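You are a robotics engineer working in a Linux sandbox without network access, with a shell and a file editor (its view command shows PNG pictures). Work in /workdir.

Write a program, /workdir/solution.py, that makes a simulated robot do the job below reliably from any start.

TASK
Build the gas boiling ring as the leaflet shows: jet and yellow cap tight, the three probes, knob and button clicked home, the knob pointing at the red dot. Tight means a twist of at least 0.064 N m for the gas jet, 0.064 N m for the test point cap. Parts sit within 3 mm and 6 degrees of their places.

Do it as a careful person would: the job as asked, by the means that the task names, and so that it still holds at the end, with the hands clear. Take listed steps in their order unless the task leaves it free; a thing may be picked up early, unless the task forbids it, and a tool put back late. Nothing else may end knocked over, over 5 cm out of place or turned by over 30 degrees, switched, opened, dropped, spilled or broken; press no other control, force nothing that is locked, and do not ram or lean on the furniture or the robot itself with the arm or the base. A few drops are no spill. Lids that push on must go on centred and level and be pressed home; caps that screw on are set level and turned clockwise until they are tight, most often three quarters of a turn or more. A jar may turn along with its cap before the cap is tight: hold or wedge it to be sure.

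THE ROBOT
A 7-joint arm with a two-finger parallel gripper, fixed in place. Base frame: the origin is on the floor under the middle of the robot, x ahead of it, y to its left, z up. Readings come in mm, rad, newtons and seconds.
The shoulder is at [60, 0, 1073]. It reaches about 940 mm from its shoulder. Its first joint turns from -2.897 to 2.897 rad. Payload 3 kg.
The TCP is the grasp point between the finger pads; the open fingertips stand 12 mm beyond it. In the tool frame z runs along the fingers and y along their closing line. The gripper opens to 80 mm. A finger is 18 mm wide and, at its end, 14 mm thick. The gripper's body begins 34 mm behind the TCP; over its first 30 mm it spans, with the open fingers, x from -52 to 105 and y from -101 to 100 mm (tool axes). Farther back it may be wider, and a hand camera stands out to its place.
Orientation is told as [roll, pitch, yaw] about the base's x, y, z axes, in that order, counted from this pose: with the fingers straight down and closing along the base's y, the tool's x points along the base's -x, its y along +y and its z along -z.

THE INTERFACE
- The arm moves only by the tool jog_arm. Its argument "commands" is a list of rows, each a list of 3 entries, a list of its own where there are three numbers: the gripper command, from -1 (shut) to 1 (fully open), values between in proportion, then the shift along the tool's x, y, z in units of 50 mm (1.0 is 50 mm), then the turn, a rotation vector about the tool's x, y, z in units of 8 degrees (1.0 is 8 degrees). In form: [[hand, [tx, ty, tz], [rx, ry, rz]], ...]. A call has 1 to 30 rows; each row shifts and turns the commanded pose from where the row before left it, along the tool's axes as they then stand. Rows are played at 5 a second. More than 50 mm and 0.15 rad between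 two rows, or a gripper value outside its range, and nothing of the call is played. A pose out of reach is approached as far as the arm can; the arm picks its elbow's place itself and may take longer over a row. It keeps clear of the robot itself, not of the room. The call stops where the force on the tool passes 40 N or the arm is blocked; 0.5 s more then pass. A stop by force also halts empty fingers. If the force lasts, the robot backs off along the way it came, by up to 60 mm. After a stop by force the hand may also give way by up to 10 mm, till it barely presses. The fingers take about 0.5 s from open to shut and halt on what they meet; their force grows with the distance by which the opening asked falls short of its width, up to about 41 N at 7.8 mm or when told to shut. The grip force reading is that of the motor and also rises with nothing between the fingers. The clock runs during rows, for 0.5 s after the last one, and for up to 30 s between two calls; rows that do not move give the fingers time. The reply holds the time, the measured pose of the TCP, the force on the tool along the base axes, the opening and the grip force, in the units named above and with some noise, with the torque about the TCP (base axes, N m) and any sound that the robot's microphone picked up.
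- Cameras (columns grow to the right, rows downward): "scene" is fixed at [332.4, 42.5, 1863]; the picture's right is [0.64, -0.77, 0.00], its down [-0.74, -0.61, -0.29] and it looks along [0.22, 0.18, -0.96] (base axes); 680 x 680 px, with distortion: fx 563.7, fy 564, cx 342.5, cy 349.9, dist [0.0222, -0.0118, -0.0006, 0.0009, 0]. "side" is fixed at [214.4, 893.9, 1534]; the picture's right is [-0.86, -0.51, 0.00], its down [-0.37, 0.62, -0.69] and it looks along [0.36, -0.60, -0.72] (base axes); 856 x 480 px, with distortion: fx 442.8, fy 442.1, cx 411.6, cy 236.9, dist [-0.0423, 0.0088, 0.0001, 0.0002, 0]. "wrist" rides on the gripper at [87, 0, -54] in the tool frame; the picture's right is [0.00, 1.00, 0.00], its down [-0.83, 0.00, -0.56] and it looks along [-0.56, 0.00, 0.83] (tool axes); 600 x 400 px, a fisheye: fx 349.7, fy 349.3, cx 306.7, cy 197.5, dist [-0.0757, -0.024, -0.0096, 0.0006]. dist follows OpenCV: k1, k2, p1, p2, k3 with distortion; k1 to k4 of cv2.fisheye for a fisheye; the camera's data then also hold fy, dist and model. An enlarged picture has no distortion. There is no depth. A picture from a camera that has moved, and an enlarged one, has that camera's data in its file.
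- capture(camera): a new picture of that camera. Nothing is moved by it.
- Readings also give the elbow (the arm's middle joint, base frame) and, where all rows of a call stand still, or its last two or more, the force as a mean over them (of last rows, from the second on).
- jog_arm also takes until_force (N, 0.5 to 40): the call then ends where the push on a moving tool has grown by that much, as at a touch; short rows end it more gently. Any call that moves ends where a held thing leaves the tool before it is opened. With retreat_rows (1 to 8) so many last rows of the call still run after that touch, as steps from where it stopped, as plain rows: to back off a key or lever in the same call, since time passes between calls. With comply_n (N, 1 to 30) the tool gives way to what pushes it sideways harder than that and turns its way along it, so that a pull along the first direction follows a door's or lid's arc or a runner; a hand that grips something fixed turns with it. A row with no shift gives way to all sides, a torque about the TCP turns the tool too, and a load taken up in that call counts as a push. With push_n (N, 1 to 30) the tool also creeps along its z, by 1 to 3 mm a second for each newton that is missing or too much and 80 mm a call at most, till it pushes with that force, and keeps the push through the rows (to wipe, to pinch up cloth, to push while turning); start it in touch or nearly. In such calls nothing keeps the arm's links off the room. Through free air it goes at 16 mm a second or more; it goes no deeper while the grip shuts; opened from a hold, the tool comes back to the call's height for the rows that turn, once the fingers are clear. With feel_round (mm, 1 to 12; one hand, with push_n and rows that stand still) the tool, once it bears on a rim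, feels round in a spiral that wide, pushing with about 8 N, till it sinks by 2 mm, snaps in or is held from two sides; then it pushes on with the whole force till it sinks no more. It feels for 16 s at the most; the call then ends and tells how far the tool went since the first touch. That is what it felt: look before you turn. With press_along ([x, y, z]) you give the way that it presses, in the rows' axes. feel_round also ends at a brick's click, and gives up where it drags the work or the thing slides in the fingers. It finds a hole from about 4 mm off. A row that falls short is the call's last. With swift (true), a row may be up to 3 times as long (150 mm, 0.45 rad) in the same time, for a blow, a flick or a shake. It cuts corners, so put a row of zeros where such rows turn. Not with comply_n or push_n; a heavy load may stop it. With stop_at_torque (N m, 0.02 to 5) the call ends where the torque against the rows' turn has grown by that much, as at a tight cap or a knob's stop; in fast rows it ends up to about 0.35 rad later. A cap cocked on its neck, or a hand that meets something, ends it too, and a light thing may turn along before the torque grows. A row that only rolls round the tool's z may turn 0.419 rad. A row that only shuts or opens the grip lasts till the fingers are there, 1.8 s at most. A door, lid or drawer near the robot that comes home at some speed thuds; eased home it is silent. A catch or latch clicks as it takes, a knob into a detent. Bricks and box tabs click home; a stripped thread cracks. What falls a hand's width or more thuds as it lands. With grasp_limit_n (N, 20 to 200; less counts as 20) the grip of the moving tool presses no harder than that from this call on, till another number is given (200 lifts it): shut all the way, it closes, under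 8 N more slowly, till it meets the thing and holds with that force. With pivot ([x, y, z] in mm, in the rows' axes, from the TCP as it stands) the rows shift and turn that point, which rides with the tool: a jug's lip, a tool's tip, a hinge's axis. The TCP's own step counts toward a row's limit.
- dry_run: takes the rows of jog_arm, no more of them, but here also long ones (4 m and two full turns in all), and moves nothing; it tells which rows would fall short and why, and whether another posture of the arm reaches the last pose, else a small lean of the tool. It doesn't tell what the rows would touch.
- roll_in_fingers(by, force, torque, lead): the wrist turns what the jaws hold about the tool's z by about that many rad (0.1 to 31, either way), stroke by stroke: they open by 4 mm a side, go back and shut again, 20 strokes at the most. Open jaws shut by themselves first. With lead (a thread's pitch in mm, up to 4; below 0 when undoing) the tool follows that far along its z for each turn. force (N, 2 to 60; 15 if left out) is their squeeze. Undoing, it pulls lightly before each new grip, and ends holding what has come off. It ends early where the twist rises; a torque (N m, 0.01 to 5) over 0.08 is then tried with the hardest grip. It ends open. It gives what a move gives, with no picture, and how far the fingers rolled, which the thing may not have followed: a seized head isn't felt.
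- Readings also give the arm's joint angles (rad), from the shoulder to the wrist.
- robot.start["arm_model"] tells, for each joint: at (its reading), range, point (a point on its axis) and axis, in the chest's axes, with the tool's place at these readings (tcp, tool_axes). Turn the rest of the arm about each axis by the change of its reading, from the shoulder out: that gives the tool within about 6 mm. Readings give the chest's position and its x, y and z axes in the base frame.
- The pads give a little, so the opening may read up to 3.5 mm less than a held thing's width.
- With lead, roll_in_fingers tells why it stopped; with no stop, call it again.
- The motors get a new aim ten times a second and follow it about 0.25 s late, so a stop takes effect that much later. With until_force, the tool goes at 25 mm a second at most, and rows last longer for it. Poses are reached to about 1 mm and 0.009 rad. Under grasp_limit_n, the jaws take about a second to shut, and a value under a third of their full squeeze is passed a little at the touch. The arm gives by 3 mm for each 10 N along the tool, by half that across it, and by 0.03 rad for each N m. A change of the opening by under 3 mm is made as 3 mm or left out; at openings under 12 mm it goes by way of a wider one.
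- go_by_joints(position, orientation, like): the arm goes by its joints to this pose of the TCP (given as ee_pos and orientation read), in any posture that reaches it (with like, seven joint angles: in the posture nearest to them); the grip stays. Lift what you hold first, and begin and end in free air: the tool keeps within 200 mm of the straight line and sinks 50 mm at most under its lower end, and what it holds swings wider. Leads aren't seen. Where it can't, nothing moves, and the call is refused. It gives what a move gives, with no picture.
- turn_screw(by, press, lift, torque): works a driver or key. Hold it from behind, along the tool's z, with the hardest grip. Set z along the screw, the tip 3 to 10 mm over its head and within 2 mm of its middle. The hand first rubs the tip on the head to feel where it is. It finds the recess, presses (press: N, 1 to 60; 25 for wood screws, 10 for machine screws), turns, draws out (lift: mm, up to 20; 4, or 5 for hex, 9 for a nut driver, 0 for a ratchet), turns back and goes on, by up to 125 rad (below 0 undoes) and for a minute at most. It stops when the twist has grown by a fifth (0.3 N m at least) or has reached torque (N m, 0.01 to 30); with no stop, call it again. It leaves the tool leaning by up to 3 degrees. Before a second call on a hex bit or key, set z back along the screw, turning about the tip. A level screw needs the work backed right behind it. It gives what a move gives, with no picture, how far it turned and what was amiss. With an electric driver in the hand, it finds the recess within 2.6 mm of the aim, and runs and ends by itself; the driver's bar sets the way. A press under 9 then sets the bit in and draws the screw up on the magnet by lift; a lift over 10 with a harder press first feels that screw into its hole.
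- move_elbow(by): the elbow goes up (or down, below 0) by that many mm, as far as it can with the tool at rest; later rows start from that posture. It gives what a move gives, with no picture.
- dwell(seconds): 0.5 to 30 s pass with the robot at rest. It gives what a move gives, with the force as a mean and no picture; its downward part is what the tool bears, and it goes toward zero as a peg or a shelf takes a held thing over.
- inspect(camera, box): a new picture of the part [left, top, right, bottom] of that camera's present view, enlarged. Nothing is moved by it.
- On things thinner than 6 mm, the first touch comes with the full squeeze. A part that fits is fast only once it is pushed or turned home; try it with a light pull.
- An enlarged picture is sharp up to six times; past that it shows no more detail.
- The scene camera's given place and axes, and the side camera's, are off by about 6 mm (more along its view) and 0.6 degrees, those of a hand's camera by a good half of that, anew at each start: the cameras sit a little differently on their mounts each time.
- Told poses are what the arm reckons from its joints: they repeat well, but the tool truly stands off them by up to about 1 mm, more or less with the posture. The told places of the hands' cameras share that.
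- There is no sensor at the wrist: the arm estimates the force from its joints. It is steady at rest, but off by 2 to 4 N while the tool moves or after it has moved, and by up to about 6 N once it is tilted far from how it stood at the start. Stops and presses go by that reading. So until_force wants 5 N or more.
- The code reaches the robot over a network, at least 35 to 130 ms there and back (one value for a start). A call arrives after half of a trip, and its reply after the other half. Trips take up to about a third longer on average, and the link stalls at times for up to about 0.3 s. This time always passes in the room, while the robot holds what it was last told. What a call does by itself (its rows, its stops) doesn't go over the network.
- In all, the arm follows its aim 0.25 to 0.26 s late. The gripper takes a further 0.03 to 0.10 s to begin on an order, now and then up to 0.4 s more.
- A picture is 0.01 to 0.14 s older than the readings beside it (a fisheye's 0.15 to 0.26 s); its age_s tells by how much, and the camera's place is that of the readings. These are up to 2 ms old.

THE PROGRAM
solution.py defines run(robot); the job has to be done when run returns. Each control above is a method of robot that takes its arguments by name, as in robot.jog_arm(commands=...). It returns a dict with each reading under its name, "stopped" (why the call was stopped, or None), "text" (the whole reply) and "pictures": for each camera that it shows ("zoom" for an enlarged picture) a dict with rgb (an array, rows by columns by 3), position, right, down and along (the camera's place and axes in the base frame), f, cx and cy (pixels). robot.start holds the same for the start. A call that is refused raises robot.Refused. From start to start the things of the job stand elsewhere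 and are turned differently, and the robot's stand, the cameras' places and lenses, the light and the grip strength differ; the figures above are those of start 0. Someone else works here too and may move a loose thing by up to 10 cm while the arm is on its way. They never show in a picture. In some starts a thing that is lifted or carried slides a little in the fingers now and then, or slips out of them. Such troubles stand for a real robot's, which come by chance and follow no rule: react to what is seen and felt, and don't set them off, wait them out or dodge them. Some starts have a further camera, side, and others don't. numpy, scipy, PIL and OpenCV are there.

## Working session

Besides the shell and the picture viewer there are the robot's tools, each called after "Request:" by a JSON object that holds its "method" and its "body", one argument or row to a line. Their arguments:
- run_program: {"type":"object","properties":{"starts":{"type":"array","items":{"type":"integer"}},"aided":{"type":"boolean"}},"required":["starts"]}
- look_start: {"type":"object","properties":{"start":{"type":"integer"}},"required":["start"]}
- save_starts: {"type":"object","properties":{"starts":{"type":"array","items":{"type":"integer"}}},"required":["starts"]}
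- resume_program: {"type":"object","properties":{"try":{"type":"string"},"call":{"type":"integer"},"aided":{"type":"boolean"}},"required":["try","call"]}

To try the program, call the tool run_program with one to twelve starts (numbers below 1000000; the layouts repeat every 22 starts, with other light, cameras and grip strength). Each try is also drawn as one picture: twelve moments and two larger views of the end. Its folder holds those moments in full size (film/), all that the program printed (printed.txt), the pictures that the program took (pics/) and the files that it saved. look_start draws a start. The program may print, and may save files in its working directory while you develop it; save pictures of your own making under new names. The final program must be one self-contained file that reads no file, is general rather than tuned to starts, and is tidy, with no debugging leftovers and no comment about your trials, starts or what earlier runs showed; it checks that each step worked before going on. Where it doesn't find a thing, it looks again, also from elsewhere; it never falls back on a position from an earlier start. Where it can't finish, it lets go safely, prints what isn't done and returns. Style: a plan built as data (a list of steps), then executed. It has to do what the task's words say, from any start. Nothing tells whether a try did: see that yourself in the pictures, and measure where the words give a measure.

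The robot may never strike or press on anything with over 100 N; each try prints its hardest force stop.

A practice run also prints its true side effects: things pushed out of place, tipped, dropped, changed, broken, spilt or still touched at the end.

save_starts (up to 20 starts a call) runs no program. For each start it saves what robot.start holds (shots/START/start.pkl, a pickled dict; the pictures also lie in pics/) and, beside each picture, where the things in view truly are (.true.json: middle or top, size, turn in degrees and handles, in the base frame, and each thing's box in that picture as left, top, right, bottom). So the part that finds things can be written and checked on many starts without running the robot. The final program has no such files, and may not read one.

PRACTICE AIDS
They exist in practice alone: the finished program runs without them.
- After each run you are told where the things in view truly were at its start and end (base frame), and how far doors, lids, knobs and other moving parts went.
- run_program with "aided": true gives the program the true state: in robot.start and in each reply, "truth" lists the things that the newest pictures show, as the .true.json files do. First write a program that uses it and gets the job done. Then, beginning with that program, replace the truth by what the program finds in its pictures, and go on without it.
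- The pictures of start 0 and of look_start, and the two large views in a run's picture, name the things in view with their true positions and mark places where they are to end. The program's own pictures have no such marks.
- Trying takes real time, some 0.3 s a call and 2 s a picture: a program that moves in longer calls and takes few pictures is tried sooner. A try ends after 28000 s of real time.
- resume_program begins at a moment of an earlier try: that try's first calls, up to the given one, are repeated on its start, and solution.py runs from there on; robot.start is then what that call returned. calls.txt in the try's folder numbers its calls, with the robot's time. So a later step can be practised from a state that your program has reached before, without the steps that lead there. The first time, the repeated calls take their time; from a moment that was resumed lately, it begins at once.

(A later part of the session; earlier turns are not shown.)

Request:
{"method": "run_program", "body": {
  "starts": [15,16,17,18],
  "aided": true
}}

```text
start 15: the program ran to its end; ended at 1431 s after 687 calls; force stops 1, the hardest at 40 N; side effects: none; picture: runs/040_start15/film.png
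truly, at the start (base frame, mm): gas boiling ring middle [555.0, 290.0, 788.0], turned -90.0 degrees; spill ring middle [575.0, 621.0, 757.0], turned 177.0 degrees; burner body middle [384.0, 733.0, 766.0], turned 168.0 degrees; flame ring middle [394.0, 580.0, 757.0], turned -123.0 degrees; burner cap middle [417.0, 476.0, 756.0], turned 103.0 degrees; pan rest middle [654.0, 87.0, 787.0], turned -1.0 degrees; pan rest middle [653.0, 27.0, 787.0], turned -1.0 degrees; pan rest middle [652.0, -33.0, 787.0], turned -1.0 degrees; pan rest middle [651.0, -93.0, 787.0], turned -1.0 degrees; knob bezel middle [396.0, 66.0, 750.0], turned 51.0 degrees; gas jet middle [600.0, -173.0, 747.0], turned 159.0 degrees; igniter middle [555.0, 29.0, 774.0], turned -91.0 degrees; thermocouple middle [554.0, -26.0, 776.0], turned -91.0 degrees; pilot burner middle [556.0, 84.0, 773.0], turned -91.0 degrees; gas knob middle [396.0, -14.0, 760.0], turned 68.0 degrees; spark button middle [498.0, -50.0, 756.0], turned -91.0 degrees
truly, at the end (base frame, mm): gas boiling ring middle [555.0, 290.0, 788.0], turned -90.0 degrees; spill ring middle [571.0, 289.0, 819.0], turned -106.0 degrees; burner body middle [570.0, 289.0, 832.0], turned 41.0 degrees; flame ring middle [571.0, 289.0, 856.0], turned -92.0 degrees; burner cap middle [571.0, 289.0, 868.0], turned -31.0 degrees; pan rest middle [625.0, 235.0, 849.0], turned -45.0 degrees; pan rest middle [625.0, 345.0, 849.0], turned 45.0 degrees; pan rest middle [515.0, 345.0, 849.0], turned 135.0 degrees; pan rest middle [515.0, 235.0, 849.0], turned -135.0 degrees; knob bezel middle [433.0, 290.0, 814.0], turned -161.0 degrees; gas jet middle [570.0, 290.0, 832.0], turned -166.0 degrees; igniter middle [570.0, 334.0, 837.0], turned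 179.0 degrees; thermocouple middle [526.0, 290.0, 838.0], turned 179.0 degrees; pilot burner middle [570.0, 246.0, 835.0], turned 20.0 degrees; gas knob middle [433.0, 290.0, 833.0], turned -89.0 degrees; spark button middle [433.0, 210.0, 822.0], turned -166.0 degrees
gas jet: the gas jet is no longer where it was seen
burner cap: the burner cap does not sit right
flame ring: it has left its place
burner body: it has left its place
The boiling ring is built.

start 16: the program ran to its end; ended at 1540 s after 662 calls; force stops 0; side effects: none; picture: runs/040_start16/film.png
truly, at the start (base frame, mm): gas boiling ring middle [347.0, 549.0, 788.0], turned -40.0 degrees; spill ring middle [121.0, 755.0, 757.0], turned 50.0 degrees; burner body middle [-103.0, 736.0, 770.0], turned -60.0 degrees; flame ring middle [7.0, 666.0, 757.0], turned -37.0 degrees; burner cap middle [50.0, 540.0, 749.0], turned -157.0 degrees; pan rest middle [547.0, 438.0, 787.0], turned 47.0 degrees; pan rest middle [590.0, 397.0, 787.0], turned 47.0 degrees; pan rest middle [634.0, 356.0, 787.0], turned 47.0 degrees; pan rest middle [677.0, 315.0, 787.0], turned 47.0 degrees; knob bezel middle [398.0, 316.0, 752.0], turned -10.0 degrees; gas jet middle [640.0, 160.0, 747.0], turned -150.0 degrees; igniter middle [523.0, 326.0, 774.0], turned -43.0 degrees; thermocouple middle [563.0, 288.0, 776.0], turned -43.0 degrees; pilot burner middle [483.0, 363.0, 773.0], turned -43.0 degrees; gas knob middle [484.0, 252.0, 762.0], turned -18.0 degrees; spark button middle [543.0, 231.0, 756.0], turned -43.0 degrees
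truly, at the end (base frame, mm): gas boiling ring middle [346.0, 548.0, 788.0], turned -40.0 degrees; spill ring middle [355.0, 559.0, 819.0], turned 172.0 degrees; burner body middle [355.0, 559.0, 832.0], turned -99.0 degrees; flame ring middle [355.0, 559.0, 856.0], turned -38.0 degrees; burner cap middle [354.0, 559.0, 868.0], turned -119.0 degrees; pan rest middle [546.0, 439.0, 787.0], turned 47.0 degrees; pan rest middle [590.0, 397.0, 787.0], turned 47.0 degrees; pan rest middle [633.0, 356.0, 787.0], turned 47.0 degrees; pan rest middle [677.0, 315.0, 787.0], turned 47.0 degrees; knob bezel middle [397.0, 316.0, 752.0], turned -10.0 degrees; gas jet middle [356.0, 559.0, 832.0], turned -131.0 degrees; igniter middle [322.0, 588.0, 837.0], turned -147.0 degrees; thermocouple middle [328.0, 526.0, 838.0], turned 3.0 degrees; pilot burner middle [390.0, 531.0, 835.0], turned 64.0 degrees; gas knob middle [483.0, 253.0, 762.0], turned -18.0 degrees; spark button middle [542.0, 231.0, 756.0], turned -43.0 degrees
burner cap: the arm was stopped: stopped in row 14: the held thing left the tool; the commanded pose is now the measured one
flame ring: it has left its place
burner body: it has left its place
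burner body: the flame ring is not to be seen
burner body: the burner cap is not to be seen
burner body: the hand has no room to take the burner body
burner body: the hand has no room to take the burner body
burner body: the hand has no room to take the burner body
burner body: the hand has no room to take the burner body
burner body: the burner body lay too tight to be taken
burner body: the hand has no room to take the burner body
burner body: the hand has no room to take the burner body
burner body: the hand has no room to take the burner body
burner body: the hand has no room to take the burner body
burner body: the burner body lay too tight to be taken
burner body: the hand has no room to take the burner body
burner body: the hand has no room to take the burner body
burner body: the hand has no room to take the burner body
burner body: the hand has no room to take the burner body
Not done: burner body, flame ring, burner cap, pan rest 1, pan rest 2, pan rest 3, pan rest 4, knob bezel, gas knob, spark button

start 17: the program ran to its end; ended at 1095 s after 523 calls; force stops 0; side effects: none; picture: runs/040_start17/film.png
truly, at the start (base frame, mm): gas boiling ring middle [577.0, 197.0, 788.0], turned -84.0 degrees; spill ring middle [613.0, 473.0, 757.0], turned -120.0 degrees; burner body middle [533.0, 654.0, 766.0], turned 61.0 degrees; flame ring middle [430.0, 552.0, 757.0], turned -119.0 degrees; burner cap middle [413.0, 435.0, 756.0], turned -172.0 degrees; pan rest middle [638.0, -25.0, 787.0], turned 0.0 degrees; pan rest middle [638.0, -85.0, 787.0], turned 0.0 degrees; pan rest middle [638.0, -145.0, 787.0], turned 0.0 degrees; pan rest middle [638.0, -205.0, 787.0], turned 0.0 degrees; knob bezel middle [370.0, -233.0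, 749.0], turned 115.0 degrees; gas jet middle [505.0, -284.0, 747.0], turned -136.0 degrees; igniter middle [540.0, -85.0, 774.0], turned -90.0 degrees; thermocouple middle [540.0, -140.0, 776.0], turned -90.0 degrees; pilot burner middle [540.0, -30.0, 773.0], turned -90.0 degrees; gas knob middle [450.0, -34.0, 762.0], turned -175.0 degrees; spark button middle [485.0, -165.0, 756.0], turned -90.0 degrees
truly, at the end (base frame, mm): gas boiling ring middle [577.0, 197.0, 788.0], turned -84.0 degrees; spill ring middle [591.0, 199.0, 819.0], turned -87.0 degrees; burner body middle [591.0, 199.0, 832.0], turned 142.0 degrees; flame ring middle [591.0, 199.0, 856.0], turned 95.0 degrees; burner cap middle [591.0, 200.0, 868.0], turned 142.0 degrees; pan rest middle [652.0, 150.0, 849.0], turned -39.0 degrees; pan rest middle [640.0, 260.0, 849.0], turned 51.0 degrees; pan rest middle [531.0, 247.0, 849.0], turned 141.0 degrees; pan rest middle [543.0, 138.0, 849.0], turned -129.0 degrees; knob bezel middle [456.0, 184.0, 814.0], turned 124.0 degrees; gas jet middle [592.0, 199.0, 832.0], turned 157.0 degrees; igniter middle [587.0, 243.0, 837.0], turned 178.0 degrees; thermocouple middle [548.0, 194.0, 838.0], turned -27.0 degrees; pilot burner middle [597.0, 155.0, 835.0], turned -148.0 degrees; gas knob middle [456.0, 183.0, 833.0], turned -84.0 degrees; spark button middle [465.0, 104.0, 822.0], turned 58.0 degrees
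The boiling ring is built.

start 18: the program ran to its end; ended at 1211 s after 544 calls; force stops 0; side effects: none; picture: runs/040_start18/film.png
truly, at the start (base frame, mm): gas boiling ring middle [598.0, -258.0, 788.0], turned -135.0 degrees; spill ring middle [843.0, -72.0, 757.0], turned -135.0 degrees; burner body middle [909.0, 110.0, 762.0], turned -57.0 degrees; flame ring middle [694.0, 92.0, 754.0], turned 41.0 degrees; burner cap middle [597.0, -26.0, 753.0], turned -141.0 degrees; pan rest middle [505.0, -469.0, 787.0], turned -45.0 degrees; pan rest middle [462.0, -512.0, 787.0], turned -45.0 degrees; pan rest middle [420.0, -554.0, 787.0], turned -45.0 degrees; pan rest middle [377.0, -596.0, 787.0], turned -45.0 degrees; knob bezel middle [375.0, -273.0, 750.0], turned -27.0 degrees; gas jet middle [337.0, -605.0, 755.0], turned 136.0 degrees; igniter middle [392.0, -442.0, 774.0], turned -135.0 degrees; thermocouple middle [354.0, -481.0, 776.0], turned -135.0 degrees; pilot burner middle [431.0, -403.0, 773.0], turned -135.0 degrees; gas knob middle [332.0, -406.0, 762.0], turned 82.0 degrees; spark button middle [297.0, -460.0, 756.0], turned -135.0 degrees
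truly, at the end (base frame, mm): gas boiling ring middle [597.0, -258.0, 788.0], turned -135.0 degrees; spill ring middle [609.0, -268.0, 819.0], turned -26.0 degrees; burner body middle [608.0, -268.0, 832.0], turned -50.0 degrees; flame ring middle [608.0, -268.0, 856.0], turned -93.0 degrees; burner cap middle [608.0, -268.0, 868.0], turned 155.0 degrees; pan rest middle [608.0, -346.0, 849.0], turned -90.0 degrees; pan rest middle [686.0, -268.0, 849.0], turned 0.0 degrees; pan rest middle [608.0, -191.0, 849.0], turned 90.0 degrees; pan rest middle [531.0, -268.0, 849.0], turned 180.0 degrees; knob bezel middle [512.0, -171.0, 814.0], turned -147.0 degrees; gas jet middle [608.0, -268.0, 832.0], turned 135.0 degrees; igniter middle [639.0, -237.0, 837.0], turned 119.0 degrees; thermocouple middle [577.0, -237.0, 838.0], turned -75.0 degrees; pilot burner middle [577.0, -300.0, 835.0], turned -36.0 degrees; gas knob middle [511.0, -172.0, 833.0], turned -136.0 degrees; spark button middle [455.0, -228.0, 822.0], turned -23.0 degrees
spark button: the spark button is no longer where it was seen
The boiling ring is built.
```

```bash
cd /workdir && wc -l src/*.py && cat src/l_job.py
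```

```text
   222 src/a_geom.py
   158 src/b_fit.py
    51 src/c_shapes.py
   135 src/d_arm.py
    77 src/e_relief.py
    48 src/f_eyes.py
   187 src/g_parts.py
   217 src/h_find.py
   263 src/i_bench.py
   277 src/j_hand.py
   196 src/k_scout.py
   407 src/l_job.py
  2238 total


# ---------------------------------------------------------------- the job

@dataclass(eq=False)
class Step:
    """A part, its seat in the base's frame, how far over the seat it first meets the base, what makes it fast,
    and whether the work so far is looked over after it."""
    name: str
    kind: Kind
    seat: np.ndarray
    mouth: float
    fix: str
    review: bool = False


PLAN = [
    Step('gas jet', JET, spot(0, 0, 12.1), 8.7, 'screw'),
    Step('test point cap', YELLOW_CAP, spot(*TEST_POINT, 4.8), 9, 'screw'),
    Step('igniter', IGNITER, spot(*PROBE_SEATS['left']), 12, 'click'),
    Step('thermocouple', THERMOCOUPLE, spot(*PROBE_SEATS['front']), 12, 'click'),
    Step('pilot burner', PILOT, spot(*PROBE_SEATS['right']), 12, 'click'),
    Step('spill ring', SPILL_RING, spot(0, 0), 7.9, 'lay'),
    Step('burner body', BODY, spot(0, 0), 12.1, 'lay'),
    Step('flame ring', FLAME_RING, spot(0, 0, 37), 7, 'lay'),
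    Step('burner cap', BURNER_CAP, spot(0, 0, 50.3), 5.7, 'lay', review=True),
    *[Step(f'pan rest {number}', PAN_REST, corner, 25.9, 'lay') for number, corner in enumerate(CORNERS, 1)],
    Step('knob bezel', BEZEL, spot(*SPINDLE), 8.5, 'lay'),
    Step('gas knob', KNOB, spot(*SPINDLE, 8.5), 9.3, 'click'),
    Step('spark button', BUTTON, spot(*STEM, 3.8), 7.9, 'click'),
]
ATTEMPTS, TWIST, PITCH, THREAD = 16, 0.125, 1.25, 3.7
TROUBLES = (Hitch, ArithmeticError, LookupError, ValueError, cv2.error)


class Fitter:
    """Carries out the steps of a plan."""

    def __init__(self, robot, plan):
        self.arm, self.bench = Arm(robot), Bench()
        self.hand = Hand(self.arm, self.bench)
        self.scout = Scout(self.hand, [step.kind for step in plan])
        self.plan, self.shunned = plan, []

    def prepare(self):
        """Finds the base and the parts; tells whether there is a base to build on."""
        scout = self.scout
        for stage in (scout.find_site, scout.stock):
            for _ in range(3):
                try:
                    stage()
                    break
                except TROUBLES as trouble:
                    print(f'looking round: {trouble}')
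            else:
                return False
        return True

    def left(self):
        return [step for step in self.plan if step not in self.bench.fitted]

    def seated(self, step):
        """The step's part as it is to sit."""
        return Part(step.kind, self.bench.base @ step.seat)

    def loosen(self, step, at):
        """Counts a fitted part as loose again."""
        del self.bench.fitted[step]
        self.bench.loose.append(Part(step.kind, self.bench.base @ at, 1.0))

    def goals(self, step):
        """The poses in which the part may be left on its seat."""
        turns = TURNS[:1] if step.kind.order == 1 else TURNS
        return raised(self.bench.base @ step.seat @ turns, THREAD * (step.fix == 'screw'))

    def pick(self, part, view, goals, anyhow=False):
        """Takes the part with a hold that suits one of the goals; tells whether there is such a hold."""
        arm, hand = self.arm, self.hand
        tool, opening, views = None, None, [view]
        for _ in range(4):
            grip = hand.plan_grip(part, goals, self.shunned, tool, anyhow)
            if np.isinf(grip.cost):
                return False
            if grip.hold.opening == opening and alike(grip.tool, tool):
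                break
            tool, opening = grip.tool, grip.hold.opening
            hand.approach(raised(tool @ pose(-45 * Z), 10))
            arm.set_jaws(opening)
            view = self.scout.eyes.zoom(part.middle, 22 + 0.6 * part.kind.mesh.size)
            if not self.scout.refine(part, [*views, view], 8):
                view = self.scout.examine(part, views)
            if not view:
                raise Hitch(f'the {part.kind.name} is no longer where it was seen')
            views.append(view)
        self.shunned.append(grip.tool)
        hand.approach(grip.tool)
        gap = hand.lower(grip.tool)
        if gap > 3:
            if len(self.shunned) > 2:
                hand.nudge(part, self.shunned)
            raise Hitch(f'the fingers met something {gap:.0f} mm over the {part.kind.name}')
        hand.grasp(part, grip.hold)
        hand.rise(8)
        return True

    def set_down(self, goals, look=True):
        """Leaves the held part at one of the poses."""
        hand = self.hand
        goal = hand.plan_placing(goals)
        hand.approach(raised(goal, 25) @ inverse(hand.held.pose))
        if look and goal[2, 2] > 0.9:
            self.scout.gauge()
        tool = raised(goal, -2) @ inverse(hand.held.pose)
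        hand.approach(tool)
        if hand.lower(tool) > 12 and look:
            raise Hitch(f'the {hand.held.kind.name} met something over the bench')
        self.let_go()

    def put_aside(self):
        """Leaves the held part in its holder or at a free place, turned as it lay before or else as it hangs now."""
        hand, kind, relief = self.hand, self.hand.held.kind, self.bench.relief()
        places = self.bench.free_places(relief, kind.mesh.size / 2 + 10, self.arm.shoulder)
        choices = [[resting(kind, turn @ pose(turn=lie[:3, :3]), place, relief) for place in places for turn in TURNS]
                   for lie in (hand.origin, hand.carried)]
        choices.insert(0 if kind.holder and hand.origin[2, 2] > 0.9 else 2, [hand.origin])
        for goals in filter(None, choices):
            with contextlib.suppress(Hitch):
                return self.set_down(np.array(goals), look=False)
            if not hand.held or hand.has_lost_it():
                break
        raise Hitch(f'the {kind.name} was not put aside')

    def regauge(self):
        """Measures the held part afresh, over a free place where nothing else is seen behind it."""
        arm, hand = self.arm, self.hand
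        for place in self.bench.free_places(self.bench.relief(), 20, arm.shoulder)[:1]:
            turn = heading(place - arm.shoulder) - heading(hand.carried[:3, 3] - arm.shoulder)
            hand.approach(pose(place + 20 * Z, turn * Z) @ pose(turn=hand.carried[:3, :3]) @ inverse(hand.held.pose))
        self.scout.gauge(doubt=0.02)

    def choose(self, step, parts):
        """Of like parts: one that stands in the step's seat, else a fallen one that can be taken, else the nearest."""
        seat = self.seated(step).pose

        def rank(part):
            upright = part.pose[2, 2] > 0.95
            urgency = 0 if apart(part.pose, seat) < 30 else 2 if upright else 1 if self.hand.can_take(part) else 3
            return urgency, apart(part.pose, self.bench.base)
        return min(parts, key=rank) if len(parts) > 1 else parts[0]

    def stands(self, part):
        """Steps that leave a pan rest for a while in a free holder, or turned aside in a free socket."""
        bench, kind = self.bench, part.kind
        seats = [(step.seat @ spin(Z, angle), step.mouth) for step in self.left() if step.kind is kind for angle in circle(4)[1:]]
        seats += [(inverse(bench.base) @ T @ spin(Z, angle), mesh.corners[:, 2].max())
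                  for mesh, T in bench.holders if mesh is kind.holder for angle in circle(4)]
        return [Step(kind.name, kind, seat, mouth, 'lay') for seat, mouth in seats
                if kind is PAN_REST and all(apart(other.pose, bench.base @ seat) > 30 for other in bench.loose if other is not part)]

    def best_stand(self, part, crowded):
        """The stand that suits the part on its way to a seat, far from a part that it crowds; or None."""
        hand, found = self.hand, [(np.inf, None)]
        seats = np.vstack([self.goals(step) for step in self.left() if step.kind is part.kind])
        for stand in self.stands(part):
            there = self.seated(stand)
            cost = hand.plan_grip(part, self.goals(stand), self.shunned).cost
            if np.isfinite(cost):
                cost += hand.plan_grip(there, seats, gone=[part]).cost
                found.append((cost + (20 * ramp(apart(there.pose, crowded.pose), 380, 150) if crowded else 0), stand))
        return min(found, key=lambda pair: pair[0])[1]

    def make_room(self, part):
        """Gives a part that has to go before the hand has room at this one; else nudges it, else doubts the map."""
        bench, hand = self.bench, self.hand
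        fitted = {Part(step.kind, bench.base @ at, 1.0): step for step, at in bench.fitted.items() if step.kind is PAN_REST}
        near = sorted((other for other in [*bench.loose, *fitted] if other is not part),
                      key=lambda other: np.linalg.norm(other.middle - part.middle))[:8]
        for test in (hand.can_take, hand.can_nudge):
            if test(part, *near):
                count = next(count for count in range(len(near) + 1) if test(part, *near[:count]))
                if not count:
                    hand.nudge(part, self.shunned)
                    raise Hitch(f'the {part.kind.name} lay too tight to be taken')
                other = near[count - 1]
                if other in fitted:
                    self.loosen(fitted[other], bench.fitted[fitted[other]])
                return other
        for width in (2, 2, 4, 8, 16):
            bench.bare_round(part, width)
            if hand.can_take(part, *near):
                return None
        raise Hitch(f'the hand has no room to take the {part.kind.name}')

    def blocker(self, step):
        """The topmost of the later steps' parts that lie over the step's seat, if there is one."""
        bench, seated = self.bench, self.seated(step)
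        for other in self.plan[self.plan.index(step):]:
            if other in bench.fitted and other.fix == 'lay' and self.seated(other).overlaps(seated, 0.1):
                self.loosen(other, bench.fitted[other])
        parts = [part for part in bench.loose if part.kind is not step.kind and part.overlaps(seated, 0.1)]
        return max(parts, key=lambda part: part.middle[2], default=None)

    def fetch(self, step):
        """Takes the step's part or one that is in its way, with halts where no one hold will do.

        Gives the step whose seat it is to go to."""
        hand, in_way, crowded = self.hand, None, None
        for _ in range(8):
            in_way = in_way or self.blocker(step)
            if in_way:
                part, view = self.scout.locate(in_way.kind, functools.partial(min, key=lambda part: apart(part.pose, in_way.pose)))
            else:
                part, view = self.scout.locate(step.kind, functools.partial(self.choose, step))
            aim = next(other for other in [step, *self.left()] if other.kind is part.kind)
            due = not in_way or step.kind.holder and part.kind.holder is step.kind.holder and part.pose[2, 3] < self.bench.base[2, 3] - 20
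            started = aim.fix == 'screw' and apart(part.pose, self.seated(aim).pose) < aim.mouth - 2
            if due and (started or self.pick(part, view, self.goals(aim))):
                return aim
            if not hand.can_take(part):
                in_way, crowded = self.make_room(part), part
                continue
            stand = self.best_stand(part, crowded)
            if stand and self.pick(part, view, self.goals(stand)):
                return stand
            halts = hand.plan_halt(part, np.vstack([self.goals(other) for other in [aim, *self.stands(part)]]))
            if self.pick(part, view, halts, anyhow=True):
                self.set_down(halts)
                in_way = crowded = None
        raise Hitch(f'no hold takes the {step.kind.name} to its seat')

    def offer(self, step):
        """Brings the held part onto its seat as far as it goes freely."""
        arm, hand, bench = self.arm, self.hand, self.bench
        goal = hand.plan_placing(self.goals(step), self.shunned)
        self.shunned.append(goal @ inverse(hand.held.pose))
        arm.heard.clear()
        goal = pose(step.seat[:3, 3], (inverse(bench.base) @ goal)[:3, :3])

        def tool(height):
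            return raised(bench.base @ goal, height) @ inverse(hand.held.pose)

        def take_aim():
            view = self.scout.gauge()
            if step.seat[2, 3] > -PLATE / 2:
                self.scout.follow_base(view)

        hand.approach(tool(step.mouth + 25))
        take_aim()
        hand.approach(tool(step.mouth + 15))
        if hand.lower(tool(step.mouth + 5)) > 3:
            raise Hitch(f'the {step.name} met something over its seat')
        take_aim()
        height = hand.lower(tool(-2)) - 2
        if step.kind.holder and height > step.mouth - 7:
            hand.press(8, feel_round=8 if step.kind is PAN_REST else 5)
            if (arm.tool - tool(0))[2, 3] < height - 1.5:
                hand.straighten(bench.base @ goal)
            height = hand.lower(tool(-2)) - 2
        elif step.mouth + 3 > height > step.mouth - 2.5:
            hand.press(8, feel_round=4)
            height = (arm.tool - tool(0))[2, 3]
        if step.fix == 'lay' and step.mouth - 1.5 > height > 2.5:
            height = hand.lower(tool(-2) if step.kind.holder else raised(arm.tool, -height - 2), 2.5 * TOUCH) - 2
        if height > (2.5 if step.fix == 'lay' else step.mouth - 2.5):
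            raise Hitch(f'the {step.name} stays {height:.1f} mm over its seat')

    def let_go(self):
        self.bench.loose.append(self.hand.release())
        self.hand.back_off()

    def part_of(self, step):
        """The loose part that is nearest to the step's seat, of those that suit it."""
        seat = self.seated(step).pose
        return min((part for part in self.bench.loose if part.kind is step.kind), key=lambda part: apart(part.pose, seat))

    def lay(self, step):
        self.let_go()

    def click(self, step):
        """Presses the part home; if it doesn't click, lets it settle and presses again, harder."""
        arm, hand = self.arm, self.hand
        for attempt in range(3):
            if attempt:
                arm.set_jaws(hand.width + 9)
                arm.set_jaws(0)
            hand.press(30, harder=attempt > 0)
            if arm.heard:
                return self.let_go()
        raise Hitch(f'the {step.name} does not click')

    def screw(self, step):
        """Takes the part from straight above, and turns it till a second try finds it as tight as the first."""
        arm, hand = self.arm, self.hand
        if hand.held:
            self.let_go()
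        part, seat = self.part_of(step), self.seated(step).pose
        tools = raised(seat @ TURNS, (part.pose - seat)[2, 3] + 15) @ DOWN
        tool = tools[np.argmin(arm.posture(tools).strain + np.abs(arm.posture(tools).roll + 1.5))]
        hand.approach(raised(tool, 40))
        arm.set_jaws(28)
        self.scout.follow_base(self.scout.eyes.zoom(part.middle, 60))
        tool = shifted(tool, (self.seated(step).pose - seat)[:3, 3])
        hand.approach(tool)
        hand.lower(tool)
        stops = 0
        for _ in range(5):
            text = arm.call('roll_in_fingers', by=25, force=20, torque=TWIST, lead=PITCH)['text']
            stops = stops + 1 if 'rose to the torque' in text or 'turns too hard' in text else 0
            if stops == 2:
                return
        raise Hitch(f'the {step.name} does not get tight')

    def confirm(self, step):
        """Looks whether the part sits in its place."""
        bench, scout, part = self.bench, self.scout, self.part_of(step)
        self.hand.rise(60)
        view = scout.eyes.zoom(part.middle, 55 + 0.4 * step.kind.mesh.size)
        scout.follow_base(view)
        seated, at = scout.verify(step, view)
        if not seated:
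            part.pose = bench.base @ at
            raise Hitch(f'the {step.name} does not sit right')
        bench.loose.remove(part)
        bench.fitted[step] = at

    def review(self):
        """Looks and tells whether the parts that merely lie on the base are all still in their places."""
        bench, scout, view, count = self.bench, self.scout, None, len(self.bench.fitted)
        for index, step in reversed(list(enumerate(self.plan))):
            covered = any(other in bench.fitted and self.seated(other).overlaps(self.seated(step), 0.6)
                          for other in self.plan[index + 1:])
            if step in bench.fitted and step.fix == 'lay' and not covered:
                if view is None:
                    view = scout.look(apply(bench.base, (0, -15, 30)), 280, 175, 0.2)
                    scout.follow_base(view)
                seated, at = scout.verify(step, view)
                if not seated:
                    print(f'{step.name}: it has left its place')
                    self.loosen(step, at)
        return len(bench.fitted) == count

    def recover(self):
        """Brings the hand clear after a hitch, and notes where a lost part may have fallen."""
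        hand = self.hand
        if hand.held and hand.has_lost_it():
            part = hand.release()
            part.pose = resting(part.kind, np.eye(4), part.middle, self.bench.ground)
            self.bench.loose.append(part)
        elif not hand.held:
            self.arm.set_jaws(self.arm.opening + 9)
        hand.rise(20)

    def perform(self, step):
        """Works at the step till it is done or an earlier one turns out to be undone; tells whether to go on."""
        hand, aim, offers, upset = self.hand, step, 0, False
        self.shunned = []
        for _ in range(ATTEMPTS):
            try:
                if upset:
                    self.recover()
                if hand.held and (not offers or offers >= (6 if hand.held.kind.holder else 3)):
                    self.put_aside()
                if upset and not hand.held and not self.review() or step in self.bench.fitted:
                    return True
                if hand.held and offers % 2:
                    self.regauge()
                if not hand.held:
                    offers = 0
                    aim = self.fetch(step)
                if hand.held:
                    offers += 1
                    self.offer(aim)
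                getattr(self, aim.fix)(aim)
                if aim in self.plan:
                    self.confirm(aim)
                if aim is step:
                    if step.review or not self.left():
                        self.review()
                    return True
                upset = False
            except TROUBLES as trouble:
                print(f'{step.name}: {trouble}')
                upset = True
        return False

    def withdraw(self):
        """Puts down what is still in the fingers, and lifts the hand clear."""
        hand = self.hand
        for _ in range(3):
            try:
                self.recover()
                if hand.held:
                    self.put_aside()
                return hand.rise(80)
            except TROUBLES as trouble:
                print(f'withdrawing: {trouble}')


def run(robot):
    fitter = Fitter(robot, PLAN)
    if fitter.prepare():
        for _ in range(3 * len(PLAN)):
            if not fitter.left() or not fitter.perform(fitter.left()[0]):
                break
        fitter.withdraw()
    left = ', '.join(step.name for step in fitter.left())
    print(f'Not done: {left}' if left else 'The boiling ring is built.')
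```

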